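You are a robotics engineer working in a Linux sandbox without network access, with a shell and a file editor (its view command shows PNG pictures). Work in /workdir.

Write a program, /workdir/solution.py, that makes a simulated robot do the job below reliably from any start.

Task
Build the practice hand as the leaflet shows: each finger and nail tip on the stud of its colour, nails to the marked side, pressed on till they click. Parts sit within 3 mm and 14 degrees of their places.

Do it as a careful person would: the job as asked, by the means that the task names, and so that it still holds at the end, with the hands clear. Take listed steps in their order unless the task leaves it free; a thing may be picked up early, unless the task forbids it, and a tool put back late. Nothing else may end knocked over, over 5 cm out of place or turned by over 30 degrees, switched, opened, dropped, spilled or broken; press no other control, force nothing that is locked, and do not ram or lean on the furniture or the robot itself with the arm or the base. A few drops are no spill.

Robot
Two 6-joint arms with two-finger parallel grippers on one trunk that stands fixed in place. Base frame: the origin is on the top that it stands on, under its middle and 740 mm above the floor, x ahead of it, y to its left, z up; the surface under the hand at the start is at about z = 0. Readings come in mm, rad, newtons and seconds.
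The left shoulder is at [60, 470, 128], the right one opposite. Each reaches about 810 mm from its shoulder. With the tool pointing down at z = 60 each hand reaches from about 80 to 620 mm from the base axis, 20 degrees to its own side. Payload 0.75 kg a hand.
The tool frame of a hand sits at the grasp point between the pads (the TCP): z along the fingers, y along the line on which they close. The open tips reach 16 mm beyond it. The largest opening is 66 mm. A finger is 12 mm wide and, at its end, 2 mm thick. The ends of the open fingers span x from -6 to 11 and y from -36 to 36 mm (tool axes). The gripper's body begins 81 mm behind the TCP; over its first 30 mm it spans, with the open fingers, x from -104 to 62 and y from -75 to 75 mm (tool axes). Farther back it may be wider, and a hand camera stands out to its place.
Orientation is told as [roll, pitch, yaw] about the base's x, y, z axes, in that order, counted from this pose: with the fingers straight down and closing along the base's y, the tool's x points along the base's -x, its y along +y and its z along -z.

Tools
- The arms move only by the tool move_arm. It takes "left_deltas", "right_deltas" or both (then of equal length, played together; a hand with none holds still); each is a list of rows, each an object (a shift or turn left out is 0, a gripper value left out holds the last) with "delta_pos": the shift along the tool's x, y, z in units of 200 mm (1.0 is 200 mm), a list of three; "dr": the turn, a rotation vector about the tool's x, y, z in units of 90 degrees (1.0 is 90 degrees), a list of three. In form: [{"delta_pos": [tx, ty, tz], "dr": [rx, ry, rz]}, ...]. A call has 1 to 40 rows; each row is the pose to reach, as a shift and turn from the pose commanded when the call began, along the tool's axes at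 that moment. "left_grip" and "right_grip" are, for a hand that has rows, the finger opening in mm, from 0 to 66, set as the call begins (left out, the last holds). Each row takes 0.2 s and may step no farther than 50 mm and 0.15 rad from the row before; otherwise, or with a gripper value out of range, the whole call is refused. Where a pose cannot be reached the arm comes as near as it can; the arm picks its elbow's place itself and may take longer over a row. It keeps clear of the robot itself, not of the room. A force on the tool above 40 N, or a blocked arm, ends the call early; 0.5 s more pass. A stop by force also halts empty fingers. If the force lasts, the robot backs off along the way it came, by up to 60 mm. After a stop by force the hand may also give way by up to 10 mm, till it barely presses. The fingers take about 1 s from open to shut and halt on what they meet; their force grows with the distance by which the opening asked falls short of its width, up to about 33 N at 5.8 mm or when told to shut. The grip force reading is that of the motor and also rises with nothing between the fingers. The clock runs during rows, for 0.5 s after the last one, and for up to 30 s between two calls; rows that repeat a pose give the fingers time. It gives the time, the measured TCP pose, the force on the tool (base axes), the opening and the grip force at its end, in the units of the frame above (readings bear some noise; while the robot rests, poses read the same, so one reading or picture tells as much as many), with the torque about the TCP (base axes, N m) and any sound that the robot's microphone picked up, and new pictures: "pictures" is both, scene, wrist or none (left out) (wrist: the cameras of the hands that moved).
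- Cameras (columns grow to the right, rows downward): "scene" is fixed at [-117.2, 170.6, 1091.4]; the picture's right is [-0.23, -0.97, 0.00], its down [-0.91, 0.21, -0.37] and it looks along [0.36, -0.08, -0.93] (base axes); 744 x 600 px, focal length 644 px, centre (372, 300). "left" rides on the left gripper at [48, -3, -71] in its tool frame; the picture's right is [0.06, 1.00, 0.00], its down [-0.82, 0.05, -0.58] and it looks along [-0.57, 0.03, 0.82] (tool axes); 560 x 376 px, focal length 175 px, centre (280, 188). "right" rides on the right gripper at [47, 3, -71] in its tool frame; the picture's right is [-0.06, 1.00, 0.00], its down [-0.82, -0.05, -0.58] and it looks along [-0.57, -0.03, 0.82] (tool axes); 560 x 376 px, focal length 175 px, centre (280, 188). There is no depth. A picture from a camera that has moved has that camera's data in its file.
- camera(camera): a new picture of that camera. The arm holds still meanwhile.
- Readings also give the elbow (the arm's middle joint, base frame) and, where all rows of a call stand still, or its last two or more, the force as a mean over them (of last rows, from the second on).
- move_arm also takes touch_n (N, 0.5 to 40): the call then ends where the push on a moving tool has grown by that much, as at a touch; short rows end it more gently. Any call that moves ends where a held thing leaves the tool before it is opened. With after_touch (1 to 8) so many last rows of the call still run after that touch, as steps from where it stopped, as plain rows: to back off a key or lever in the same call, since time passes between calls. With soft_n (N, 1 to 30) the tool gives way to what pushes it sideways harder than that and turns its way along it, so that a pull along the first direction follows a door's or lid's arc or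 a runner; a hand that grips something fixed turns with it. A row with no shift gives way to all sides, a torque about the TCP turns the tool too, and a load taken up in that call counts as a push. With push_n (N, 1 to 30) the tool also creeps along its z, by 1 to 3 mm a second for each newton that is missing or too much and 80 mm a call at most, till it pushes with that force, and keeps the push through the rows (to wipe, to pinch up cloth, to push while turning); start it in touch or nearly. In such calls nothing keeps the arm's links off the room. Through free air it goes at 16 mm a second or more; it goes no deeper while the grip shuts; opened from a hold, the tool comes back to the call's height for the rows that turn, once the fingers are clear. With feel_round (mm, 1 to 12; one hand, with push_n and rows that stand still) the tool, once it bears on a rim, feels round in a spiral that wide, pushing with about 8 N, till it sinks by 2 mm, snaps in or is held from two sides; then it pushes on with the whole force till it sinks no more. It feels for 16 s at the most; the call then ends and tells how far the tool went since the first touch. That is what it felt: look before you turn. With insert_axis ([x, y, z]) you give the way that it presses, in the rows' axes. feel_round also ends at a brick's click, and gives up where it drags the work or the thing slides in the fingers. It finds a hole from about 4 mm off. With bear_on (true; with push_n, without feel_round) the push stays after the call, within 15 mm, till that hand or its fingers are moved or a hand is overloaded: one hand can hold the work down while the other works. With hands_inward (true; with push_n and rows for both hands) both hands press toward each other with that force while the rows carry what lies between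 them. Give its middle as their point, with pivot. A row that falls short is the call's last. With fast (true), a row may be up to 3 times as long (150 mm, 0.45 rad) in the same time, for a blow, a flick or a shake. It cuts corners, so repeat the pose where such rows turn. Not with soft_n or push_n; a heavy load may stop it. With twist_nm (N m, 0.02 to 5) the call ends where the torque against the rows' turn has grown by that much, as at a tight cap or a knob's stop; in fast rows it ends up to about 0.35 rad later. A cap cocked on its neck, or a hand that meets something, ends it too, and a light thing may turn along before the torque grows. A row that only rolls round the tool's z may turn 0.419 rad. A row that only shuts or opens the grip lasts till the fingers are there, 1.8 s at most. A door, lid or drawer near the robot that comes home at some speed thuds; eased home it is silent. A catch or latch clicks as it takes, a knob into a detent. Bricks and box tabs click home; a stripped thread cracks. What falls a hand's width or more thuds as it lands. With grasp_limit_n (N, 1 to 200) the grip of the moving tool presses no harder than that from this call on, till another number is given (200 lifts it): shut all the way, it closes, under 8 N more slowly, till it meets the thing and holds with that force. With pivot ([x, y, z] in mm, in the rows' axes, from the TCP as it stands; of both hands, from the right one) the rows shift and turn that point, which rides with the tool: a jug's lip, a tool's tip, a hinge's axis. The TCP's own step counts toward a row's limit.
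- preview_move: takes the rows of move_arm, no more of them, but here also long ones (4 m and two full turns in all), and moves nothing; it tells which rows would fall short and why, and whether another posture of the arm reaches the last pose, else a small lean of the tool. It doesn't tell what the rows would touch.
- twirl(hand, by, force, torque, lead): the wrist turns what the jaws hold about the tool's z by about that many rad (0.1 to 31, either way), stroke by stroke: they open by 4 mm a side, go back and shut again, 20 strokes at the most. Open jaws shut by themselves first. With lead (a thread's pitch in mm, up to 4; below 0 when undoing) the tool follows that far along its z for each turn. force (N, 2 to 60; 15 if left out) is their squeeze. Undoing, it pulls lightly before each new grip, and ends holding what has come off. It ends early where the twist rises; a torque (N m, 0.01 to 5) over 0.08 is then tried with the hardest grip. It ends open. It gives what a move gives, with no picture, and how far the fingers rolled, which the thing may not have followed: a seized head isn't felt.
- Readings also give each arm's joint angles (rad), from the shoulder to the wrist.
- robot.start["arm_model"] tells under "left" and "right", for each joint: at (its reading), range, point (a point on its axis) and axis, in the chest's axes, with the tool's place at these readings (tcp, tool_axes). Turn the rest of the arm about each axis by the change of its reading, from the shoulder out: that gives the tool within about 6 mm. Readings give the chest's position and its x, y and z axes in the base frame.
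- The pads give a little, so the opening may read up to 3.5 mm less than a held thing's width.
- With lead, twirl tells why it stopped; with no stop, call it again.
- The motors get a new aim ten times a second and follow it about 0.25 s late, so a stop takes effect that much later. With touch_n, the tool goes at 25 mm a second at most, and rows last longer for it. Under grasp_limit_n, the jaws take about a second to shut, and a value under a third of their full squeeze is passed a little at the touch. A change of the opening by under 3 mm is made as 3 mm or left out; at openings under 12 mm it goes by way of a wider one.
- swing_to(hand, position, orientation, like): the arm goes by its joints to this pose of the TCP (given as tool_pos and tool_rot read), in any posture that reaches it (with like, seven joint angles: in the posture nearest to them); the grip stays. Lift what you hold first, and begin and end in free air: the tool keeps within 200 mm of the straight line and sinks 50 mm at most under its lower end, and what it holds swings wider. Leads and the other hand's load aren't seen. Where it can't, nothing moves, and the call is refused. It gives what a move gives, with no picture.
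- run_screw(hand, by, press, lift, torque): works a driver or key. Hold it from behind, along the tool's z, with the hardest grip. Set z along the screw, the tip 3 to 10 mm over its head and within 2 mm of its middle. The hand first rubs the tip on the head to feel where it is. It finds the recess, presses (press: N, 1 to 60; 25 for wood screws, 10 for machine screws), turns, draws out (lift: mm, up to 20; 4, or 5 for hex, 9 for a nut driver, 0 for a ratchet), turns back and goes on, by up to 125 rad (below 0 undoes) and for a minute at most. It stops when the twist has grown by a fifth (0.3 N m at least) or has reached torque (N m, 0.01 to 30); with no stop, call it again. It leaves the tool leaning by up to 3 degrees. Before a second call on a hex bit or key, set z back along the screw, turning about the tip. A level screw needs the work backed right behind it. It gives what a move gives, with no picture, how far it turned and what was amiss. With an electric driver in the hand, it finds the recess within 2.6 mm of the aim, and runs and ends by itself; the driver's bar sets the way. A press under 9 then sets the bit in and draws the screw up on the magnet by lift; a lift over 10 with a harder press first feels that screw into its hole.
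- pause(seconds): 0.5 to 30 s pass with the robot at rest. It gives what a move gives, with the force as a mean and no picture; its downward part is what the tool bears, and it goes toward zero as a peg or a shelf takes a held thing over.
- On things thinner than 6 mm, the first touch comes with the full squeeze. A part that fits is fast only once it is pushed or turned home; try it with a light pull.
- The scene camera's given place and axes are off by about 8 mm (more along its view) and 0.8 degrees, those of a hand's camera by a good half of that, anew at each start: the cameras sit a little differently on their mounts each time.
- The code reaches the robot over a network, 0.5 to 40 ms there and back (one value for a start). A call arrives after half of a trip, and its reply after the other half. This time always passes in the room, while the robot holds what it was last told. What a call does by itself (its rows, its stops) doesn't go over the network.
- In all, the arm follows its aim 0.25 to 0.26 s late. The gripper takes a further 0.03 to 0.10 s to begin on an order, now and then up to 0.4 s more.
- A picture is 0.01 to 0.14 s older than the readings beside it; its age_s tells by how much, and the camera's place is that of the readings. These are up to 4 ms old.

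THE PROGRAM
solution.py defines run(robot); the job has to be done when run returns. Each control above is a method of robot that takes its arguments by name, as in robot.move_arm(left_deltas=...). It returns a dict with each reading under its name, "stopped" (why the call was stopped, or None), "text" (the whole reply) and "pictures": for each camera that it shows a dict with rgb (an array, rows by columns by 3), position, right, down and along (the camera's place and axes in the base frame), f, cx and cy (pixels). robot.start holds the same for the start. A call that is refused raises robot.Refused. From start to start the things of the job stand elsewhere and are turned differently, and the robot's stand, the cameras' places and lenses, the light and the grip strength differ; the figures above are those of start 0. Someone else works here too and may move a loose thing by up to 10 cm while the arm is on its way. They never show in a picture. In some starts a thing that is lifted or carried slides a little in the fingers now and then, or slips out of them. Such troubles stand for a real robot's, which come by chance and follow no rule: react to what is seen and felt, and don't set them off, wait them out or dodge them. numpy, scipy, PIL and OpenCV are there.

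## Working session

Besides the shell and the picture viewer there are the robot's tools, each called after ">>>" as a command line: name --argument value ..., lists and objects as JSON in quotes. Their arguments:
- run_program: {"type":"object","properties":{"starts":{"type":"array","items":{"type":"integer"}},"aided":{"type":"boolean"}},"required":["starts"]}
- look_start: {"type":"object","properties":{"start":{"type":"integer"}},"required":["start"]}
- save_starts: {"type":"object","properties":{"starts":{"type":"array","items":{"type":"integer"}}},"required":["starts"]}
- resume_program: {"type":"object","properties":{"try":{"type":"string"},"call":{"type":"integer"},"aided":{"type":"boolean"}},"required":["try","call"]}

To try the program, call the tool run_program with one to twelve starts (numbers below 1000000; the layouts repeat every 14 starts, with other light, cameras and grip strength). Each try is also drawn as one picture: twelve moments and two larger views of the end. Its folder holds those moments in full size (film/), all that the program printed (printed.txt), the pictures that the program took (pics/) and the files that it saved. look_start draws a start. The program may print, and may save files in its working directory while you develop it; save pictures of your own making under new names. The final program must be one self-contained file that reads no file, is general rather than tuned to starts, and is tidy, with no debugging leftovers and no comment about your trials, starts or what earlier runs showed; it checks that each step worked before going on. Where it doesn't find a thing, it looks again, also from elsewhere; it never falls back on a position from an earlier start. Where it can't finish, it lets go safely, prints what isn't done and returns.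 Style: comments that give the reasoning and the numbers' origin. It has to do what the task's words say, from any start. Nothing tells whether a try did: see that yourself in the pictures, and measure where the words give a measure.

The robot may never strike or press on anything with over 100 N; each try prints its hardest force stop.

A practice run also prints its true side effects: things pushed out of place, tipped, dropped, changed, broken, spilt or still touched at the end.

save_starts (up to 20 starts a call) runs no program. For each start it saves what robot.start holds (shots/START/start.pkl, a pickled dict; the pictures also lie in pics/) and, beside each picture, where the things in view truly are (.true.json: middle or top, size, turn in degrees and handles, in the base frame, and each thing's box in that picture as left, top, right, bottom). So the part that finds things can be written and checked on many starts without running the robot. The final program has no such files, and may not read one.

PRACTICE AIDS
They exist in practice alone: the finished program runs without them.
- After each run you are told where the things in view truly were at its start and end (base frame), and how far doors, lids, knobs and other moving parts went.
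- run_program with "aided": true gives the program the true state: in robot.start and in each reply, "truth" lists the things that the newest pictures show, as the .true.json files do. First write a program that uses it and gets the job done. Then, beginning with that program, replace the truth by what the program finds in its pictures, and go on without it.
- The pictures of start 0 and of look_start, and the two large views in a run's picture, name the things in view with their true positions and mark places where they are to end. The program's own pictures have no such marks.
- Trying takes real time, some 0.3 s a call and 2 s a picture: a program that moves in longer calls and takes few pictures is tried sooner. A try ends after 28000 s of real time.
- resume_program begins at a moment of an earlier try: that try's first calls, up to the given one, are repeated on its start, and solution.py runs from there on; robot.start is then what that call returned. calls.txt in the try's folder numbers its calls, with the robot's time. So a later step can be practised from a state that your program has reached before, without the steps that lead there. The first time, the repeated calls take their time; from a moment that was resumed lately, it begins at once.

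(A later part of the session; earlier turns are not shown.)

```bash
cd /workdir && cat src/f_arm.py
```

```text
# --------------------------------------------------------------------------------------
# Moving an arm
# --------------------------------------------------------------------------------------

class Setback(Exception):
    """A step did not work; the text says what was seen or felt."""


def rows_between(start, end, length, angle):
    """How many rows of at most that length and angle lead from one pose to another."""
    step = inverse(start) @ end
    return int(max(np.linalg.norm(step[:3, 3]) / length, np.linalg.norm(turn_vector(step)) / angle)) + 1


class Arm:
    """One arm. It steers by its joints, since that is where its sag and friction arise."""

    STIFFNESS = np.array([43, 265, 227, 78, 37, 10.4])  # N m / rad, as the force readings bear out

    def __init__(self, robot, hand):
        self.robot, self.hand, self.reply = robot, hand, robot.start
        mount = inverse(read_tool(robot.start, hand)) @ read_camera(robot.start["pictures"][hand])
        self.calibration = Calibration(hand, mount)
        # Rows count from the commanded pose, which is never reported; it is kept track of
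        # here, and is only a guess at first and after a stop.
        self.aim, self.aim_known = read_tool(robot.start, hand), False
        self.target, self.way, self.bias = self.joints, np.zeros(6), np.zeros(6)
        self.clicked, self.misaim = False, np.zeros(3)  # how far off the studs were from where they were seen
        self.held, self.load = None, np.zeros((0, 4))  # a held part's pose and balls, in the tool's frame

    @property
    def joints(self):
        return solve_joints(self.hand, read_tool(self.reply, self.hand))

    @property
    def tool(self):
        return self.calibration.tool(self.joints)

    @property
    def opening(self):
        return self.reply[self.hand + "_grip_width"]

    def lead(self, joints, way=0):
        """By how much the aim must lead the joints to bear the arm's weight, and to overcome
        the friction of those that are to turn one way (1) or the other (-1). The numbers were
        fitted to where the arm comes to rest; the shoulder's grow with the wrist's distance."""
        out = np.linalg.norm((link_frames(self.hand, joints)[2][:3, 3] - SHOULDER[self.hand])[:2])
        weight, friction = np.array([[0, 4 - 0.054 * out, -8, 0, 0, 0], [5, 0.031 * out - 2, 8, 2.7, 1.8, 6]])
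        return (weight + friction * way) * 1e-3

    def slopes(self, joints, point):
        """How a point of the tool shifts (mm) and the tool turns, per rad of each joint."""
        tool, nudged = link_frames(self.hand, joints)[3], link_frames(self.hand, joints + 1e-4 * np.eye(6))[3]
        spins = Rotation.from_matrix(nudged[:, :3, :3] @ tool[:3, :3].T).as_rotvec()
        return np.c_[place(nudged, point) - place(tool, point), spins].T / 1e-4

    def note(self, reply):
        self.reply = reply
        self.clicked |= any(sound in str(reply.get("heard")) for sound in ("snap", "click"))

    def send(self, aims, grip=None, **options):
        """One call of move_arm through these commanded poses."""
        steps = []
        for start, end in zip([self.aim, *aims], aims):
            count = rows_between(start, end, 45, 0.14)
            steps += [inverse(self.aim) @ blend(start, end, (i + 1) / count) for i in range(count)]
        options[self.hand + "_deltas"] = [
            {"delta_pos": (step[:3, 3] / 200).tolist(), "dr": (turn_vector(step) / (np.pi / 2)).tolist()}
            for step in steps]
        if grip is not None:
            options[self.hand + "_grip"] = float(np.clip(grip, 0, 66))
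        try:
            self.note(self.robot.move_arm(**options))
        except self.robot.Refused as refusal:
            raise Setback(f"the {self.hand} arm refused: {refusal}") from refusal
        self.aim = aims[-1]
        stopped = self.reply["stopped"] or ("fell short" if "out of reach" in self.reply["text"] else None)
        note_call(self, options)  #dbg
        if stopped:
            self.aim, self.aim_known = read_tool(self.reply, self.hand), False
            raise Setback(f"the {self.hand} arm {stopped}")

    def take_aim(self):
        """Makes the commanded pose known again, by a swing to where the hand is."""
        if not self.aim_known:
            aim = link_frames(self.hand, self.joints + self.lead(self.joints))[3]
            angles = Rotation.from_matrix(aim[:3, :3] @ POINTING_DOWN).as_euler("xyz")
            try:
                self.note(self.robot.swing_to(hand=self.hand, position=aim[:3, 3].tolist(),
                                              orientation=angles.tolist(),
                                              like=list(self.reply[self.hand + "_joint angles"])))
                self.aim, self.aim_known = aim, True
                note_call(self, {self.hand + '_deltas': []})  #dbg
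            except self.robot.Refused as refusal:
                print(f"The {self.hand} arm goes on from its measured pose: {refusal}")

    def follow(self, path, **options):
        """Takes the joints through a path, one row a point, with sag and friction made up for.
        A joint that is to stay gets no lead, so that its friction holds it against the jitter."""
        aims, before, self.way = [], self.joints, np.zeros(6)
        for self.target in path:
            moving = abs(self.target - before) > 0.0012
            self.way = np.where(moving, np.sign(self.target - before), self.way)
            before = np.where(moving, self.target, before)
            self.bias *= 0.8  # the motors jitter by 4 mrad, of which this share outlasts a row
            aims.append(link_frames(self.hand, self.target + self.lead(self.target, self.way) + self.bias)[3])
        # Rows are told from the call's first pose, so one call must turn less than half round.
        for start in range(0, len(aims), 20):
            self.send(aims[start:start + 20], **options)

    def line(self, goal, step=15.0, **options):
        """Moves the tool straight to a pose, by rows of at most that length."""
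        start = self.tool
        count = rows_between(start, goal, step, 0.08)
        path = self.calibration.joints(np.array([blend(start, goal, (i + 1) / count) for i in range(count)]))
        if not np.isfinite(path).all() or abs(np.diff([self.joints, *path], axis=0)).max() > 0.6:
            raise Setback(f"the {self.hand} arm cannot reach")
        self.follow(path, **options)

    def settle(self, goal, point=PINCH, tolerance=0.9):
        """Corrects what friction and jitter have left, till a point of the tool is that near its place."""
        wanted = self.calibration.joints(goal)
        for _ in range(5):
            miss, error = place(goal, point) - place(self.tool, point), wanted - self.joints
            if np.linalg.norm(miss * [1, 1, 0.7]) < tolerance and abs(error).max() < 0.025:
                break
            # The bias is bounded, lest the hand lean ever harder on something in its way.
            self.bias = np.clip(self.bias + abs(self.way) * (self.target - self.joints), -0.012, 0.012)
            # The arm's three large joints move in jerks; what little they miss, the wrist makes up.
            slopes = self.slopes(self.joints, point) * [[1], [1], [1], [60], [60], [60]]
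            free = abs(error) * np.linalg.norm(slopes[:3], axis=0) > 1.3 * tolerance
            free[3:], step = True, np.zeros(6)
            step[free] = np.linalg.lstsq(slopes[:, free], slopes @ error, rcond=0.02)[0]
            self.follow([self.joints + step])

    def bear_down(self, point, force, stir=0.0, twist=0.0):
        """Pushes straight down at a point of the tool, from where the hand is. Each joint is
        led by its share of the load; a plain step down would push sideways too, and tip the
        stand. Meanwhile the wrist can stir that point round by so many mm, and twist about it."""
        joints = self.joints
        slopes = self.slopes(joints, point)
        way = -np.sign(force * slopes[2]) * (abs(slopes[2]) > 100)
        end = joints + self.lead(joints, way) - force * 1e-3 * slopes[2] / self.STIFFNESS
        rising = np.minimum(np.arange(1, 8 if stir else 6) / 4, 1)
        path = end + np.outer(1 - rising, solve_joints(self.hand, self.aim) - end)
        angles = np.arange(len(path)) * np.pi / 3
        radii = stir * (angles < angles[-1])
        path[:, 3:] += np.linalg.lstsq(slopes[[0, 1, 5], 3:],
                                       [radii * np.cos(angles), radii * np.sin(angles), twist * rising], rcond=1e-4)[0].T
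        self.send(link_frames(self.hand, path)[3])

    def grip(self, opening, squeeze=200):
        self.send([self.aim], grip=opening, grasp_limit_n=squeeze)

    def hold(self, part, held):
        balls = part_balls(part)
        self.held, self.load = held, np.c_[place(held, balls[:, :3]), balls[:, 3]]

    def release(self, opening):
        self.held, self.load = None, self.load[:0]
        self.grip(opening)

    def look(self, opening=None):
        self.send([self.aim], opening, pictures="wrist")
        return View(self.calibration, self.reply)

    def between(self, start, end):
        """Joints from one posture to the next, in steps that a row allows (50 mm, 0.15 rad)."""
        shares = np.linspace(0, 1, 21)[:, None]
        tools = link_frames(self.hand, start + shares * (end - start))[3]
        shift = np.linalg.norm(np.diff(tools[:, :3, 3], axis=0), axis=1).max()
        spin = (Rotation.from_matrix(tools[1:, :3, :3]) * Rotation.from_matrix(tools[:-1, :3, :3]).inv())
        count = int(20 * max(shift / 30, spin.magnitude().max() / 0.11)) + 1
        return start + np.linspace(0, 1, count + 1)[1:, None] * (end - start)

    def travel(self, goal, room, grip=None):
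        """Goes to a tool pose by the joints, first rising and last sinking as far as is needed."""
        self.take_aim()
        ends = [self.joints, self.calibration.joints(goal)]

        def crowding(path, berth):
            # The jaws change their opening within the first second, which is five rows.
            openings = np.interp(range(len(path)), (0, 5), (self.opening, self.opening if grip is None else grip))
            return room.arm_crowding(self.calibration, path, openings, self.load, berth)

        def raised(joints, height):
            """Higher up, or drawn in as well where the arm is too short for that."""
            tool = self.calibration.tool(joints)
            inward = unit((SHOULDER[self.hand] - tool[:3, 3]) * [1, 1, 0])
            trials = self.calibration.joints(np.array([shifted(tool, height * (UP + share * inward))
                                                       for share in (0, 0.3, 0.6, -0.3, -0.6)]))
            return trials[np.isfinite(strain(trials)) & (abs(trials - joints).max(1) < 1.2)][:1]

        routes = [[ends[1]]]
        for rise, sink in itertools.product((0, 50, 110, 170), repeat=2):
            first, last = (list(raised(joints, height)) if height else []
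                           for joints, height in zip(ends, (rise, sink)))
            # Some routes pass a posture well clear of the wall and the arm's own base.
            middle = np.r_[np.mean(ends, 0)[0], -0.1, -0.1, 0, 1.6, np.mean(ends, 0)[5]]
            routes += [first + last + [ends[1]]] + [first + [middle] + last + [ends[1]]] * (rise == sink)
        # Each corner is repeated, because the arm follows late and would cut it.
        paths = [np.concatenate([[*self.between(a, b), b] for a, b in zip([ends[0]] + route, route)])
                 for route in routes]
        best, least = None, np.inf
        for path in sorted(paths, key=len):
            if len(path) < least:
                cost = len(path) + 15 * crowding(path, 12).sum()
                best, least = (path, cost) if cost < least else (best, least)
        crowded = crowding(np.array([ends[0], *best]), 0)
        if crowded.max() > max(1.0, crowded[0] + 0.2):
            say('no way', crowded)  #dbg
            raise Setback(f"the {self.hand} arm finds no clear way")
        self.follow(best, grip=grip)
```

```bash
cd /workdir && cat src/a_geometry.py src/g_looking.py
```

```text
"""Builds the practice hand: five fingers onto the stand, then a nail tip onto each finger.

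Units are mm, rad and N; a pose is a 4x4 matrix in the base frame.
"""
import collections
import copy
import itertools

import cv2
import numpy as np
from scipy.optimize import least_squares
from scipy.spatial.transform import Rotation

# --------------------------------------------------------------------------------------
# Poses and the arm's kinematics
# --------------------------------------------------------------------------------------

X, Y, UP = np.eye(3)
DEG = np.pi / 180
SIDE = {"left": 1, "right": -1}
POINTING_DOWN = np.diag([-1.0, 1.0, -1.0])  # the tool's axes at orientation [0, 0, 0]

# Link lengths as robot.start["arm_model"] gives them. Here the joints
# of both arms are counted the same way round, and the elbow from its right angle.
SHOULDER = {hand: np.array([60.0, 470.0 * side, 128.0]) for hand, side in SIDE.items()}
UPPER_ARM, FOREARM, HAND_LENGTH = np.array([60.0, 0.0, 300.0]), 300.0, 200.0


def unit(v):
    return v / max(np.linalg.norm(v), 1e-9)


def wrap(angle):
    return (angle + np.pi) % (2 * np.pi) - np.pi


def heading(angle):
    return np.array([np.cos(angle), np.sin(angle), 0.0])


def bearing(v):
    return np.arctan2(v[1], v[0])


def turn(vector):
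    """Rotation matrix of a rotation vector."""
    return cv2.Rodrigues(np.asarray(vector, float))[0]


def turn_vector(matrix):
    return Rotation.from_matrix(matrix[:3, :3]).as_rotvec()


def pose(position=(0, 0, 0), rotation=np.eye(3)):
    matrix = np.eye(4)
    matrix[:3, :3], matrix[:3, 3] = rotation, position
    return matrix


def inverse(matrix):
    return pose(-matrix[:3, :3].T @ matrix[:3, 3], matrix[:3, :3].T)


def place(matrix, points):
    """Points given in the frame of a pose (or of a stack of poses), in the outer frame."""
    points = np.asarray(points, float)
    origin = matrix[..., :3, 3]
    return points @ np.swapaxes(matrix[..., :3, :3], -1, -2) + (
        origin[..., None, :] if points.ndim > 1 else origin)


def shifted(matrix, shift):
    moved = np.array(matrix)
    moved[..., :3, 3] += shift
    return moved


def flat_pose(x, y, yaw, z=0.0):
    return pose((x, y, z), turn(yaw * UP))


def blend(start, end, share):
    """The pose that lies a share of the way along the straight line between two poses."""
    spin = turn_vector(end[:3, :3] @ start[:3, :3].T)
    return pose(start[:3, 3] + share * (end - start)[:3, 3], turn(share * spin) @ start[:3, :3])


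def about_axis(axis, angles, offset):
    i, j = (axis + 1) % 3, (axis + 2) % 3
    frames = np.zeros(np.shape(angles) + (4, 4))
    frames[..., axis, axis] = frames[..., 3, 3] = 1
    frames[..., i, i] = frames[..., j, j] = np.cos(angles)
    frames[..., j, i], frames[..., i, j] = np.sin(angles), -np.sin(angles)
    frames[..., :3, 3] = offset
    return frames


FLANGE_TO_TOOL = pose((HAND_LENGTH, 0, 0), [[0, 0, 1], [0, 1, 0], [-1, 0, 0]])


def link_frames(hand, joints):
    """Frames of the upper arm, the forearm, the wrist and the tool, for (..., 6) joints."""
    q = np.moveaxis(np.asarray(joints, float), -1, 0)
    upper = about_axis(2, q[0], SHOULDER[hand]) @ about_axis(1, q[1], 0)
    fore = upper @ about_axis(1, q[2], UPPER_ARM) @ about_axis(0, q[3], 0)
    wrist = fore @ about_axis(1, q[4], FOREARM * X)
    return upper, fore, wrist, wrist @ about_axis(0, q[5], 0) @ FLANGE_TO_TOOL


def solve_joints(hand, tool):
    """Joints (elbow up, wrist bent down) for (..., 4, 4) tool poses; NaN out of reach."""
    wrist = tool[..., :3, 3] - HAND_LENGTH * tool[..., :3, 2] - SHOULDER[hand]
    swing = np.arctan2(wrist[..., 1], wrist[..., 0])
    out, high = np.hypot(wrist[..., 0], wrist[..., 1]), wrist[..., 2]
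    span, upper = np.hypot(out, high), np.linalg.norm(UPPER_ARM)
    cosine = (upper ** 2 + span ** 2 - FOREARM ** 2) / (2 * upper * span)
    rise = np.arctan2(high, out) + np.arccos(np.where(abs(cosine) <= 1, cosine, np.nan))
    shoulder = np.arctan2(UPPER_ARM[2], UPPER_ARM[0]) - rise
    pitch = -np.arctan2(high - upper * np.sin(rise), out - upper * np.cos(rise))
    fore = about_axis(2, swing, 0) @ about_axis(1, pitch, 0)
    rest = np.swapaxes(fore, -1, -2) @ tool @ inverse(FLANGE_TO_TOOL)
    return np.stack([swing, shoulder, pitch - shoulder,
                     np.arctan2(rest[..., 1, 0], -rest[..., 2, 0]),
                     np.arccos(np.clip(rest[..., 0, 0], -1, 1)),
                     np.arctan2(rest[..., 0, 1], rest[..., 0, 2])], -1)


def read_tool(reply, hand):
    """The tool's pose as the motors tell it."""
    spin = Rotation.from_euler("xyz", reply[hand + "_tool_rot"]).as_matrix()
    return pose(reply[hand + "_tool_pos"], spin @ POINTING_DOWN)


def read_camera(picture):
    """A hand camera's pose (x right, y down, z along the view) as the motors tell it."""
    axes = np.stack([picture["right"], picture["down"], picture["along"]], 1)
    return pose(picture["position"], Rotation.from_matrix(axes).as_matrix())


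# --------------------------------------------------------------------------------------
# Looking
# --------------------------------------------------------------------------------------

WIDE_OPEN = 66.0
# High views for the left arm, mirrored for the right: x, y, z, yaw, lean, roll (degrees).
# They cover its half of the table and work every joint, as the calibration needs.
SURVEY = [(220, 250, 250, 0, -10, 0), (150, 210, 240, 80, -5, 0), (60, 250, 240, 0, 0, -10),
          (170, 290, 240, -90, -5, 0), (150, 170, 240, -80, -15, 0), (170, 40, 270, -90, 0, 0),
          (190, 260, 240, -135, -35, 0), (240, 240, 250, -170, -5, 10)]
PARKED = (300, 360, 320, 0, 0, 0)


def combinations(*choices):
    """One flat array for each list of choices, running through all their combinations."""
    return [grid.ravel() for grid in np.meshgrid(*choices, indexing="ij")]


def tool_poses(positions, yaws, leans, rolls=0.0):
    """A stack of tool poses. At yaw 0 the camera looks along x; a lean above 0 lowers it."""
    yaws, leans, rolls = np.broadcast_arrays(yaws, leans, rolls)
    return (about_axis(2, yaws, positions) @ pose(rotation=POINTING_DOWN)
            @ about_axis(1, -leans, 0) @ about_axis(0, rolls, 0))


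class Lookout:
    """The two arms as carriers of cameras, and the scene as they see it."""

    def __init__(self, robot):
        self.scene = Scene()
        self.arms = {hand: Arm(robot, hand) for hand in SIDE}
        self.busy, self.lost_track = None, True
        # Each look round is made from somewhat elsewhere than the one before.
        self.shifts = itertools.cycle((0, 25, -20, 45))

    def use(self, hand):
        """An arm to work with. The other one is parked first, out of its reach."""
        if self.busy not in (None, hand):
            self.park()
        self.busy = hand
        return self.arms[hand]

    def park(self):
        if self.busy:
            self.go_near(self.arms[self.busy], PARKED)
            self.busy = None

    def go_near(self, arm, wish):
        """Goes to a pose of the SURVEY kind, or to the nearest one that is clear of the room."""
        side, room = SIDE[arm.hand], Room(self.scene)
        x, y, z, yaw, lean, roll = wish
        dx, dy, dz, more = combinations((-30, 0, 30, 60), (-60, -30, 0), (0, 30), (-12, 0, 12))
        tools = tool_poses(np.c_[x + dx, (y + dy) * side, z + dz], yaw * side * DEG,
                           (lean + more) * DEG, roll * side * DEG)
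        joints = arm.calibration.joints(tools)
        best, _ = cheapest(np.sqrt(dx ** 2 + dy ** 2 + dz ** 2) / 30 + abs(more) / 12 + 0.3 * strain(joints),
                           lambda i: room.arm_crowding(arm.calibration, joints[i], WIDE_OPEN, berth=15))
        if best is None:
            raise Setback(f"the {arm.hand} arm finds no clear place")
        arm.travel(tools[best], room, WIDE_OPEN)

    def look_at(self, arm, target, distance, zenith, azimuths=AROUND, but=None):
        """A picture of a point, from about that distance, that angle from the vertical and
        one of those bearings, as far as the room allows."""
        room, calibration = Room(self.scene), arm.calibration
        toward, steeper, farther, yaw, lean = combinations(
            azimuths[0] + np.arange(0, 360, 20) * DEG, np.array([-14, 0]) * DEG, (1, 1.25, 1.6),
            np.arange(0, 360, 20) * DEG, np.arange(-30, 46, 12.5) * DEG)
        tilt = np.maximum(zenith + steeper, 0)
        sight = np.c_[np.sin(tilt) * np.cos(toward), np.sin(tilt) * np.sin(toward), np.cos(tilt)]
        tools = tool_poses(np.zeros(3), toward + yaw, lean)
        cameras = tools @ calibration.mount
        tools[:, :3, 3] = target + (distance * farther)[:, None] * sight - cameras[:, :3, 3]
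        # The point is to show near the picture's middle, above the fingers or between them.
        local = np.einsum("nij,ni->nj", cameras[:, :3, :3], -sight)
        right, down = (local[:, :2] / np.maximum(local[:, 2:], 0.1)).T
        aside = (right / 0.6) ** 2 + ((down + 0.35) / 0.32) ** 2
        aside[(abs(right) > 0.1) & (down > 0.3 * abs(right) - 0.48)] = np.inf
        joints = calibration.joints(tools)
        costs = (np.where(aside < 2, 0.7 * aside, np.inf) + strain(joints) - 3 * steeper + 4 * (farther - 1)
                 + 3 * abs(wrap(toward[:, None] - azimuths)).min(1) + 0.4 * abs(joints - arm.joints).max(1))
        sight_room = Room(self.scene, but)

        def crowding(i):
            line = target + np.arange(14, 100, 8)[:, None] * sight[i, None]
            return (room.arm_crowding(calibration, joints[i], WIDE_OPEN, berth=8)
                    + 0.3 * np.minimum(sight_room.crowding(line, 0.0), 1))

        best, _ = cheapest(np.nan_to_num(costs, nan=np.inf, posinf=np.inf), crowding)
        if best is None:
            raise Setback(f"the {arm.hand} arm finds no place to look from")
        arm.travel(tools[best], room, WIDE_OPEN)
        return arm.look(WIDE_OPEN)

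    def high_views(self, hand, shift=0.0):
        arm, views = self.use(hand), []
        for wish in SURVEY:
            self.go_near(arm, np.add(wish, [shift, -shift, abs(shift), 0, 0, 0]))
            views.append(arm.look(WIDE_OPEN))
        return views

    def low_views(self, hand):
        """Views from over each edge of a board: into the corner beside it, and slantwise
        at the parts in its holes, whose colours hardly show from straight above."""
        arm, board, views = self.use(hand), self.scene.boards[hand], []
        for outward in (X, Y, -X, -Y):
            edge = place(board, outward * np.r_[BOARD_HALF, 0])
            try:
                views.append(self.look_at(arm, edge, 195, 12 * DEG, [bearing(board[:3, :3] @ outward)]))
            except Setback as setback:
                print(f"One view is left out: {setback}.")
        return views

    def survey(self):
        """Finds everything that is not yet built in; the first time, it calibrates the arms."""
        scene, views, first = self.scene, [], not self.scene.boards
        calibrations = {hand: arm.calibration for hand, arm in self.arms.items()}
        for shift in itertools.islice(self.shifts, 2):
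            views += self.high_views("left", shift) + self.high_views("right", shift)
            if first:
                scene.boards = calibrate(calibrations, views)
            if scene.boards:
                break
        else:
            raise Setback("the parts boards are not to be seen")
        scene.fit_boards(views, 150)
        scene.leaflet, scene.stand = find_leaflet(views), scene.find_stand(views)
        # Until the parts are found, the room has to take it that they stand anywhere.
        scene.parts_unknown = True
        try:
            views += self.low_views("right") + self.low_views("left")
        finally:
            scene.parts_unknown = False
        if first:
            scene.boards = calibrate(calibrations, views) or scene.boards
            scene.stand, scene.first_boards = scene.find_stand(views), dict(scene.boards)
        scene.find_parts(views, [part for part in scene.parts if not part.mounted], least=0.0)
        self.lost_track = False
        tell_scene(self)  #dbg

    def inspect(self, part):
        """Two close views of a loose part, from two sides, and what lies round it."""
        if part.pose is None or self.lost_track:
            self.survey()
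        if part.pose is None:
            part.ruled_out.clear()
            raise Setback("it is not to be seen")
        scene, middle = self.scene, place(part.pose, part.middle)
        arm, zenith = self.use("left" if middle[1] > 0 else "right"), (50 if part.upright() else 32) * DEG
        views = [self.look_at(arm, middle, 115, zenith, but=part)]
        across = bearing(views[0].eye - middle) + np.array([110, -110, 150, -150]) * DEG
        views.append(self.look_at(arm, middle, 115, zenith, across, part))
        scene.fit_boards(views, 5)
        scene.fit_neighbours(part, views)
        # Close up a part scores 0.5 and more; in a poor light less will have to do.
        scene.find_parts(views, [part], max(0.4 - 0.1 * part.failures, FAINT), middle)
        tell_part(self, part, 'inspect')  #dbg
        if part.pose is None:
            part.ruled_out.append(middle)
        if part.pose is None or np.linalg.norm(place(part.pose, part.middle) - middle) > 40:
            raise Setback("it is not where it was")
        part.ruled_out.clear()
        if part.upright() and not part.is_nail:
            self.find_nail_side(arm, part, views)

    def find_nail_side(self, arm, part, views):
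        """Turns an upright finger's pose to its creases, walking round it till they face the camera."""
        middle, votes = place(part.pose, part.middle), [self.scene.crease_votes(part, view) for view in views]
        for _ in range(4):
            side, share = nail_side(np.sum(votes, 0))
            faced = min(abs(wrap(bearing(view.eye - middle) - side)) for view in views)
            say('creases', round(side / DEG), round(share, 2), round(faced / DEG))  #dbg
            if share > 0.5 and faced < 50 * DEG:
                break
            views.append(self.look_at(arm, middle, 105, 52 * DEG, [side], part))
            votes.append(self.scene.crease_votes(part, views[-1]))
        side, share = nail_side(np.sum(votes, 0))
        if share < 0.3:
            raise Setback("its creases are not to be seen")
        part.pose = flat_pose(*part.pose[:2, 3], side + np.pi / 2, part.pose[2, 3])
        tell_part(self, part, 'creased')  #dbg
```

```bash
cd /workdir && cat src/h_planning.py src/e_room.py
```

```text
# --------------------------------------------------------------------------------------
# Choosing how to take a part and where to put it
# --------------------------------------------------------------------------------------

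# The grasp is the tool's pose in the part's frame; the opening is that on the way in.
Plan = collections.namedtuple("Plan", "arm grasp opening cost")
# A board is slid by the shut fingertips, from one tool pose to another; it ends at the last pose.
Slide = collections.namedtuple("Slide", "arm side start end board")
RELEASE_GAP = 7.0  # by how much the jaws open beyond a part that they leave on the stand
# Angles between the tool and a lying part's axis (above 0: the camera ends up below).
# With the first kind, the gripper clears the table both before and after the part is raised.
RAISING_LEANS = (45, 52, 60, -38, -45)
LIFTING_LEANS = (75, 90, 105, 120, -60, -75, -90, -105, -120)


def grasp_poses(heights, yaws, leans, reaches=None):
    """Tool poses in a part's frame. The pinch lies on the part's axis at that height, or
    is set back so that the tips' foremost corner just reaches so far past the axis."""
    tools = tool_poses(np.zeros(3), yaws, leans)
    tools[:, :3, 3] = np.outer(heights, UP) - tools[:, :3, :3] @ PINCH
    if reaches is not None:
        corner = TIP_CORNERS[0] - PINCH
        beyond = corner[2] * abs(np.sin(leans)) + corner[0] * abs(np.cos(leans)) - reaches
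        tools[:, :3, 3] -= (np.sign(leans) * beyond)[:, None] * np.c_[np.cos(yaws), np.sin(yaws), 0 * yaws]
    return tools


def side_grasps(part, heights, rolls, leans, reaches):
    """Grasps from above on a lying part; a roll turns them about its axis."""
    upward = bearing(part.pose[2, :3])
    return grasp_poses(heights, upward + rolls + np.pi * (leans > 0), leans, reaches)


def endwise(grasp):
    """Whether a grasp closes along the part's axis."""
    return abs(grasp[2, 1]) > 0.7


def withdrawn(tools, distance):
    """The tools drawn back by the steepest way that keeps a part midway between the jaws."""
    closing = tools[..., :3, 1]
    up = UP - closing * closing[..., 2:]
    return shifted(tools, distance * up / np.linalg.norm(up, axis=-1, keepdims=True))


def headroom(part, upright):
    """How far the jaws have to rise from a grasp to be well clear of the part."""
    return part.length if upright else 2 * part.radius + 12


def best_choice(costs, stations):
    """The best index (or None) and its cost. Each station is (arm, room, tool poses, openings): for a
    choice to do, its pose has to be in reach and clear at every station."""
    joints = [arm.calibration.joints(tools) for arm, _, tools, _ in stations]

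    def crowding(batch):
        worst = np.zeros(len(batch))
        for q, (arm, room, _, openings) in zip(joints, stations):
            i = batch[(left := worst < 1)]
            if len(i):
                worst[left] = np.maximum(worst[left], room.arm_crowding(
                    arm.calibration, q[i], np.broadcast_to(openings, len(q))[i]))
        return worst

    return cheapest(costs + np.max([strain(q) for q in joints], 0), crowding)


class Planner:
    """The choices for one part in the scene as it now stands."""

    def __init__(self, scene, part, arms=()):
        # After failures the costs are shaken up, so that the same thing is not tried again.
        self.failures, self.chance = part.failures, np.random.default_rng(part.failures)
        self.scene, self.part, self.room = scene, part, Room(scene, part)
        self.arms = sorted(arms, key=lambda arm: -SIDE[arm.hand] * part.pose[1, 3])  # the nearer one first

    def visit(self, arm, tools, openings, upright):
        """The stations of going down to tool poses and up again."""
        rise = headroom(self.part, upright)
        return [(arm, self.room, withdrawn(tools, share * rise), openings) for share in (0, 0.5, 1)]

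    def choose(self, grasps, costs, openings, here=True, seat=False):
        """The best of the grasps for where the part is, for its seat, or for both."""
        part = self.part
        costs = costs + self.chance.uniform(0, self.failures, len(costs))
        for arm in self.arms:
            stations = self.visit(arm, part.pose @ grasps, openings, part.upright()) if here else []
            if seat:
                stations += self.visit(arm, self.scene.stand @ part.seat @ grasps, 2 * part.radius + RELEASE_GAP, True)
            best, cost = best_choice(costs, stations)
            if best is not None:
                return Plan(arm, grasps[best], openings[best], cost)
        return None

    def for_seat(self, here=True):
        """A grasp of an upright part that also serves to press it on.

        It is low, since a part that is pinched high up keels over under the push, and it
        closes about across the row of studs, where the neighbours leave room. A slight
        lean gives the camera a better view of the part.
        """
        low = 11.0 if self.part.is_nail else 13.0
        height, half, skew, lean, gap = combinations(
            (0, 1.5, 3), (0, np.pi), np.array([0, -12, 12, -24, 24]) * DEG, np.arange(-30, 31, 6) * DEG, (14, 9))
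        costs = height / 3 + abs(skew) / (20 * DEG) + ((lean - 5 * DEG) / (15 * DEG)) ** 2 + 14 / gap
        return self.choose(grasp_poses(low + height, half + skew, lean), costs, 2 * self.part.radius + gap, here, True)

    def for_carrying(self):
        """Any grasp of an upright part."""
        height, yaw, lean, gap = combinations(
            (13, 16), np.arange(0, 360, 15) * DEG, np.arange(-40, 41, 10) * DEG, (14, 9))
        return self.choose(grasp_poses(height, yaw, lean), (lean / (25 * DEG)) ** 2 + 14 / gap,
                           2 * self.part.radius + gap)

    def for_lying(self, leans):
        """A grasp of a lying part, with one of these angles between the tool and its axis."""
        part = self.part
        # A nail tip is only round below its dome; a finger is held near its middle.
        middle = 12.0 if part.is_nail else 0.45 * part.length
        aside, roll, lean, reach, gap = combinations(
            (0, -2, 2) if part.is_nail else (0, -5, 5), np.array([0, -12, 12, -24, 24]) * DEG,
            np.array(leans) * DEG, (5.5, 4.5, 3.5, 2.5), (14, 9, 6))
        costs = 0.4 * (aside != 0) + abs(roll) / (25 * DEG) + (5.5 - reach) / 1.2 + 14 / gap
        return self.choose(side_grasps(part, middle + aside, roll, lean, reach), costs, 2 * part.radius + gap)

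    def for_ends(self):
        """A grasp of a lying part by its two ends, for where its sides leave no room."""
        part = self.part
        lean, flip, aside, deeper = combinations(
            np.arange(-40, 41, 8) * DEG, (1, -1), (0, -2, 2, -4, 4), (2, 1, 0, -1))
        grasps = about_axis(2, bearing(part.pose[2, :3]) + lean, part.middle) @ about_axis(0, flip * np.pi / 2, 0)
        grasps = grasps @ pose(rotation=turn(-np.pi / 2 * Y)) @ about_axis(2, 0 * lean, np.c_[aside, 0 * aside, deeper] - PINCH)
        opening = min(part.length + 14, WIDE_OPEN)
        costs = abs(lean) / (25 * DEG) + (aside / 2.5) ** 2 + (2 - deeper) / 2 + 14 / (opening - part.length)
        return self.choose(grasps, costs, np.full(len(costs), opening))

    def for_moving(self):
        """The best grasp to move the part by, or None; and whether it lets it be set upright."""
        if self.part.upright():
            return self.for_carrying(), True
        plans = [self.for_lying(RAISING_LEANS)]
        if plans[0] is None or plans[0].cost > 5:
            # To lay it elsewhere first takes one more round, which is worth it in a tight spot.
            plans += [plan._replace(cost=plan.cost + 3)
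                      for plan in (self.for_lying(LIFTING_LEANS), self.for_ends()) if plan]
        best = min(filter(None, plans), key=lambda plan: plan.cost, default=None)
        return best, best is plans[0]

    def for_board(self, gain=17.0):
        """How to slide the board beside the part that far from it, or None. The fingertips
        pull it by an empty hole or push on its edge."""
        scene, middle = self.scene, place(self.part.pose, self.part.middle)
        side = "left" if middle[1] > 0 else "right"
        board, room = scene.boards[side], Room(scene, side)
        local = place(inverse(board), middle)[:2]
        beyond = abs(local) - BOARD_HALF
        if not 0 < beyond.max() < 36:
            return None
        inward = -np.sign(local) * (beyond == beyond.max())
        pushes = [(np.r_[hole, HOLE_FLOOR + 0.5], turn(swing * DEG * UP)[:2, :2] @ inward)
                  for hole in BOARD_HOLES for swing in (0, 25, -25)]
        pushes += [(np.r_[BOARD_HALF * (share * inward[::-1] - inward) - 16 * inward, 8.0], inward)
                   for share in np.linspace(-0.9, 0.9, 10)]
        slides, costs = [], []
        for tip, way in pushes:
            # Friction spread evenly under the board makes it shift with the force, and turn
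            # with the force's moment over the square of its radius of gyration.
            lever, squared = np.array([-tip[1], tip[0]]), BOARD_HALF @ BOARD_HALF / 3
            shift = np.linalg.solve(np.eye(2) + np.outer(lever, lever) / squared, way)
            spin = lever @ shift / squared
            length = gain / max(inward @ (shift + spin * np.array([-local[1], local[0]])), 0.1)
            moved = board @ flat_pose(*length * shift, length * spin)
            # The fingertips go some 6 mm before they bear on the wood.
            slides.append([place(board, tip), place(board, tip + np.r_[(length + 6) * way, 0]), moved])
            costs.append(length / 10 + self.disturbance(side, moved) + 0.5 * (tip[2] < HOLE_FLOOR)
                         + self.chance.uniform(0, self.failures))
        k, yaw, lean = combinations(range(len(slides)), np.arange(0, 360, 30) * DEG, np.array([0, -18, 18]) * DEG)
        tools = tool_poses(np.zeros(3), yaw, lean)
        tip = place(tools, TIP_CORNERS.mean(0))
        starts, ends = (shifted(tools, np.array([slide[i] for slide in slides])[k] - tip) for i in (0, 1))
        arm = next(arm for arm in self.arms if arm.hand == side)
        best, _ = best_choice(np.array(costs)[k] + abs(lean) / (18 * DEG), [
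            (arm, room, shifted(at, height * UP), 0.0) for at in (starts, ends) for height in (0, 30)])
        return None if best is None else Slide(arm, side, starts[best], ends[best], slides[k[best]][2])

    def disturbance(self, side, board):
        """A cost for a board's new pose. It has to stay well within the 50 mm and 30 degrees
        that the task allows, and must not shove a part into a corner."""
        scene, away = self.scene, inverse(self.scene.first_boards[side]) @ board
        shift, spin = np.linalg.norm(away[:3, 3]), abs(bearing(away[:3, 0]))
        outline, cost = Solid(board, BOARD_HALF, (-99, 99), 1), shift / 15 + spin / (5 * DEG)
        fixed = ((np.zeros(3), 48), (SHOULDER[side] * [1, 1, 0], 98), (scene.stand[:3, 3], STAND_RADIUS))
        if shift > 38 or spin > 15 * DEG or min(outline.distance(at) - radius for at, radius in fixed) < 5:
            return np.inf
        for part in scene.loose():
            middle = place(part.pose, part.middle)
            if middle[2] < BOARD_TOP and outline.distance(middle) < part.radius and part is not self.part:
                cost += 2 + 6 * (np.linalg.norm((middle - SHOULDER[side])[:2]) < 175)
        return cost

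    def resting_place(self, arm, upright, after):
        """A free place to stand or lay the held part, where the next plan can take it up."""
        part, scene, grasp = self.part, self.scene, inverse(arm.held)
        x, y = combinations(np.arange(16, 380, 18), np.arange(-380, 381, 18))
        spots = np.c_[x, y, 0 * x].astype(float)
        spots[:, 2] = scene.surface(spots)
        extent, edge = part.radius if upright else part.length / 2, scene.beyond_boards(spots)
        holes = np.linalg.norm((spots[:, None] - scene.holes())[..., :2], axis=-1).min(1)
        # The arm is most at ease, from all sides, about 380 mm from its shoulder.
        costs = (((np.linalg.norm((spots - SHOULDER[arm.hand])[:, :2], axis=1) - 380) / 70) ** 2
                 + np.linalg.norm(spots - arm.tool[:3, 3], axis=1) / 200 + (edge > 0))
        for other in scene.loose():
            costs += np.maximum(90 - np.linalg.norm(spots - place(other.pose, other.middle), axis=1), 0) / 15
        good = np.flatnonzero(((edge < -extent - 8) | (edge > extent + 30)) & (holes > HOLE_RADIUS + part.radius + 5)
                              & (self.room.free_space(spots + 60 * UP) > 35))
        k, yaw = combinations(good[np.argsort(costs[good])[:70]], np.arange(0, 360, 15) * DEG)
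        # A part is laid down with the gripper straight above it.
        attitude = pose() if upright else pose((-part.length / 2, 0, part.radius - 0.7), turn(np.pi / 2 * Y)
                                               @ turn(-bearing(grasp[:3, 2]) * UP))
        places = about_axis(2, yaw, spots[k]) @ attitude
        stations = self.visit(arm, places @ grasp, min(arm.opening + 16, WIDE_OPEN), upright)
        if after:
            stations += self.visit(after.arm, places @ after.grasp, after.opening, upright)
        elif not upright:
            raising = grasp_poses(*np.array([[part.length / 2], [bearing(grasp[:3, 2])], [60 * DEG], [3.0]]))
            stations += self.visit(arm, places @ raising, 2 * part.radius + 14, False)
        best, _ = best_choice(costs[k], stations)
        return None if best is None else places[best]


# --------------------------------------------------------------------------------------
# Keeping clear of things
# --------------------------------------------------------------------------------------

PINCH = np.array([3.5, 0.0, 13.0])  # in the tool's frame: mid-pad, 3 mm short of the tips


def box_surface(low, high, pitch=13.0):
    """Points on the faces of a box."""
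    axes = [np.linspace(a, b, int(np.ceil((b - a) / pitch)) + 1) for a, b in zip(low, high)]
    points = np.stack(np.meshgrid(*axes), -1).reshape(-1, 3)
    return points[((points == low) | (points == high)).any(1)]


# The gripper's rail, its small camera and its large camera, in the tool's frame.
BODY_POINTS = np.concatenate([box_surface((-20, -75, -95), (20, 75, -71)),
                              box_surface((43, -11, -105), (62, 11, -71)),
                              box_surface((-112, -22, -137), (-60, 22, -95))])
# Balls (x, y, z, radius) that cover the gripper's housing, the forearm and the upper arm.
HOUSING_BALLS = np.array([(0, 0, z, 42) for z in (-125, -150, -175, -200)], float)
FOREARM_BALLS = np.array([(x, 0, 0, 38) for x in range(60, 300, 40)], float)
UPPER_ARM_BALLS = np.array([(x, y, z, 15) for y in (-27, 27)
                            for x, z in ((0, 150), (0, 200), (0, 250), (0, 305), (60, 305))], float)


def hand_balls():
    """Balls that cover the shut gripper, and the way that each goes as it opens (-1, 0, 1)."""
    points = [np.c_[BODY_POINTS, np.zeros(len(BODY_POINTS))]]
    for z in (16.2, 12, 8, 4, 0, -6, -12, -18, -24, -30, -36, -42, -52, -62):
        low, high, inner, outer = (np.interp(-z, -JAW[:, 0], column) for column in JAW.T[1:])
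        ring = box_surface((low, inner, z), (high, outer, z), 8.0)
        ring = ring[np.isin(ring[:, 0], (low, high)) | np.isin(ring[:, 1], (inner, outer))]
        points += [np.c_[ring * [1, side, 1], np.full(len(ring), side)] for side in (1, -1)]
    points, sides = np.split(np.concatenate(points), [3], axis=1)
    # Far from the tips the gripper's place is less sure: by 4 % of the way.
    slack = 0.04 * np.maximum(np.linalg.norm(points - PINCH, axis=1) - 45, 0)
    return np.concatenate([np.c_[points, slack], HOUSING_BALLS]), np.r_[sides[:, 0], [0] * len(HOUSING_BALLS)]


HAND_BALLS, HAND_SIDES = hand_balls()


def part_balls(part):
    """Balls along a part's axis that cover it."""
    heights = np.linspace(part.radius - 1, part.length - part.radius + 2, 7)
    return np.c_[0 * heights, 0 * heights, heights, np.full(7, part.radius)]


class Solid:
    """A box, or with one half width a round rod along z, and the gap to be kept from it."""

    def __init__(self, frame, half_widths, heights, gap):
        self.frame = frame @ pose(np.mean(heights) * UP)
        self.half, self.gap = np.r_[half_widths, np.ptp(heights) / 2], gap
        self.reach = abs(self.frame[:3, :3]) @ (self.half if len(self.half) == 3 else self.half[[0, 0, 1]])

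    def distance(self, points):
        local = abs((points - self.frame[:3, 3]) @ self.frame[:3, :3])
        if len(self.half) == 2:
            local = np.stack([np.hypot(local[..., 0], local[..., 1]), local[..., 2]], -1)
        beyond = local - self.half
        return np.linalg.norm(np.maximum(beyond, 0), axis=-1) + np.minimum(beyond.max(-1), 0)

    def crowding(self, points, radii):
        """For (n, m, 3) balls, n numbers: 0 where the gap is kept, and 1 at a touch."""
        return np.maximum(1 - (self.distance(points) - radii).min(1) / self.gap, 0) ** 2


def fixed_solids():
    """The table and the robot's own fixed parts, and the wall with a sill on its right."""
    solids = [Solid(pose(), (2000, 2000), (-100, 0), 1.5),
              Solid(pose(), (48,), (0, 105), 15),
              Solid(pose(100 * UP, turn(-16.5 * DEG * Y)), (24,), (0, 500), 15),
              Solid(pose(-695 * Y), (2000, 100), (0, 1000), 12),
              Solid(pose((-160, -652, 0)), (200, 100), (260, 320), 8)]
    for shoulder in SHOULDER.values():
        foot = pose(shoulder * [1, 1, 0])
        solids += [Solid(foot, (98,), (0, 25), 8), Solid(foot, (60,), (0, 165), 12)]
    return solids


# The robot itself keeps the hand, as its motors read it, out of this drum (from preview_move).
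BASE_DRUMS = {hand: Solid(pose(shoulder * [1, 1, 0]), (108,), (0, 86), 10) for hand, shoulder in SHOULDER.items()}


def part_solids(part, matrix, gap):
    top = part.length - (0 if part.is_nail else STUD_HEIGHT)
    return [Solid(matrix, (part.radius - 0.5,), (0, top), gap),
            Solid(matrix, (3.4,), (0, part.length), gap / 2)][:1 if part.is_nail else 2]


class Room:
    """All that an arm could run into, as now known, but for the part or the board (told by
    its side) that it is to handle."""

    def __init__(self, scene, but=None):
        self.solids = fixed_solids()
        if scene.stand is None:
            # Before the first look: anything on the table, and the leaflet at its nearest.
            self.solids += [Solid(pose(200 * X), (300, 400), (0, 140), 20),
                            Solid(pose(360 * X, turn(27 * DEG * Y)), (75, 350), (-50, 290), 20)]
            return
        sheet = scene.leaflet @ pose(rotation=turn(np.arctan(LEAFLET_SLOPE) * Y)) @ pose(70 * X)
        self.solids += [Solid(sheet, (75, LEAFLET_HALF + 5), (-60, 300), 15),
                        Solid(scene.stand, (STAND_RADIUS,), (0, STAND_FOOT), 5),
                        Solid(scene.stand @ pose(-14 * X), (62, 22), (0, 69), 5),
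                        Solid(scene.stand, (47, 13), (69, 104), 4)]
        self.solids += [Solid(board, BOARD_HALF, (0, BOARD_TOP), 3.5)
                        for side, board in scene.boards.items() if side != but]
        if scene.parts_unknown:
            self.solids.append(Solid(pose(200 * X), (300, 400), (0, 80), 8))
        for part in scene.parts:
            seat = scene.stand @ part.seat
            if part.mounted:
                self.solids += part_solids(part, seat, 3)
            elif not part.is_nail and part is not but:
                self.solids.append(Solid(seat, (3.4,), (0, STUD_HEIGHT), 4))
            if part.pose is not None and part is not but:
                self.solids += part_solids(part, part.pose, 6)

    def crowding(self, points, radii):
        total, radii = np.zeros(len(points)), np.broadcast_to(radii, points.shape[1])
        low, high = points.min(0) - radii[:, None], points.max(0) + radii[:, None]
        for solid in self.solids:
            middle, reach = solid.frame[:3, 3], solid.reach + solid.gap
            near = ((middle + reach > low) & (middle - reach < high)).all(1)
            if near.any():
                total += solid.crowding(points[:, near], radii[near])
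        return total

    def free_space(self, points):
        """The distance from points to the nearest thing other than the table."""
        return np.min([solid.distance(points) for solid in self.solids[1:]], 0)

    def arm_crowding(self, calibration, joints, opening, load=np.zeros((0, 4)), berth=0.0):
        """The crowding of an arm at (n, 6) joints; load is further balls in the tool's frame."""
        _, fore, _, tool = calibration.frames(joints)
        upper, _, _, as_read = link_frames(calibration.hand, joints)  # the wall was measured so
        hand = HAND_BALLS[:, :3] + np.multiply.outer(opening / 2 * np.ones(len(joints)), HAND_SIDES)[..., None] * Y
        links = np.concatenate([place(fore, FOREARM_BALLS[:, :3]), place(upper, UPPER_ARM_BALLS[:, :3])], 1)
        link_radii = np.r_[FOREARM_BALLS[:, 3], UPPER_ARM_BALLS[:, 3]]
        points = np.concatenate([place(tool, hand), place(tool, load[:, :3]), links], 1)
        radii = np.r_[HAND_BALLS[:, 3] + berth, load[:, 3] + berth, link_radii]
        # The gripper's body against its own forearm and upper arm.
        gaps = np.linalg.norm(place(tool, BODY_POINTS[::3])[:, :, None] - links[:, None], axis=-1) - link_radii
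        own = np.maximum(1 - gaps.min((1, 2)) / 15, 0) ** 2
        return self.crowding(points, radii) + own + BASE_DRUMS[calibration.hand].crowding(place(as_read, hand), 0)


# The joints' working ranges: short of their ends, of a stretched elbow and of a straight
# wrist, where the arm might turn its forearm over.
WORKING_LOW = np.array([-2.9, -1.5, -1.0, -2.3, 0.3, -2.95])
WORKING_HIGH = np.array([2.9, 1.15, 1.45, 2.3, 2.12, 2.95])


def strain(joints):
    """A cost for nearing the working ranges' ends; infinite beyond them."""
    room = np.minimum(joints - WORKING_LOW, WORKING_HIGH - joints)
    cost = (np.maximum(1 - room / 0.3, 0) ** 2).sum(-1)
    return np.where((room > 0).all(-1), cost, np.inf)


def cheapest(costs, crowding):
    """The index with the least sum of cost and weighted crowding (or None), and that sum.

    Crowding is slow to reckon, so it is asked for in batches, from the lowest cost up.
    """
    order = np.argsort(costs)[:np.isfinite(costs).sum()]
    best, least = None, np.inf
    for start in range(0, len(order), 40):
        batch = order[start:start + 40]
        if costs[batch[0]] >= least:
            break
        crowded = crowding(batch)
        totals = np.where(crowded < 1, costs[batch] + 8 * crowded, np.inf)
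        if totals.min() < least:
            best, least = batch[totals.argmin()], totals.min()
    return best, least
```

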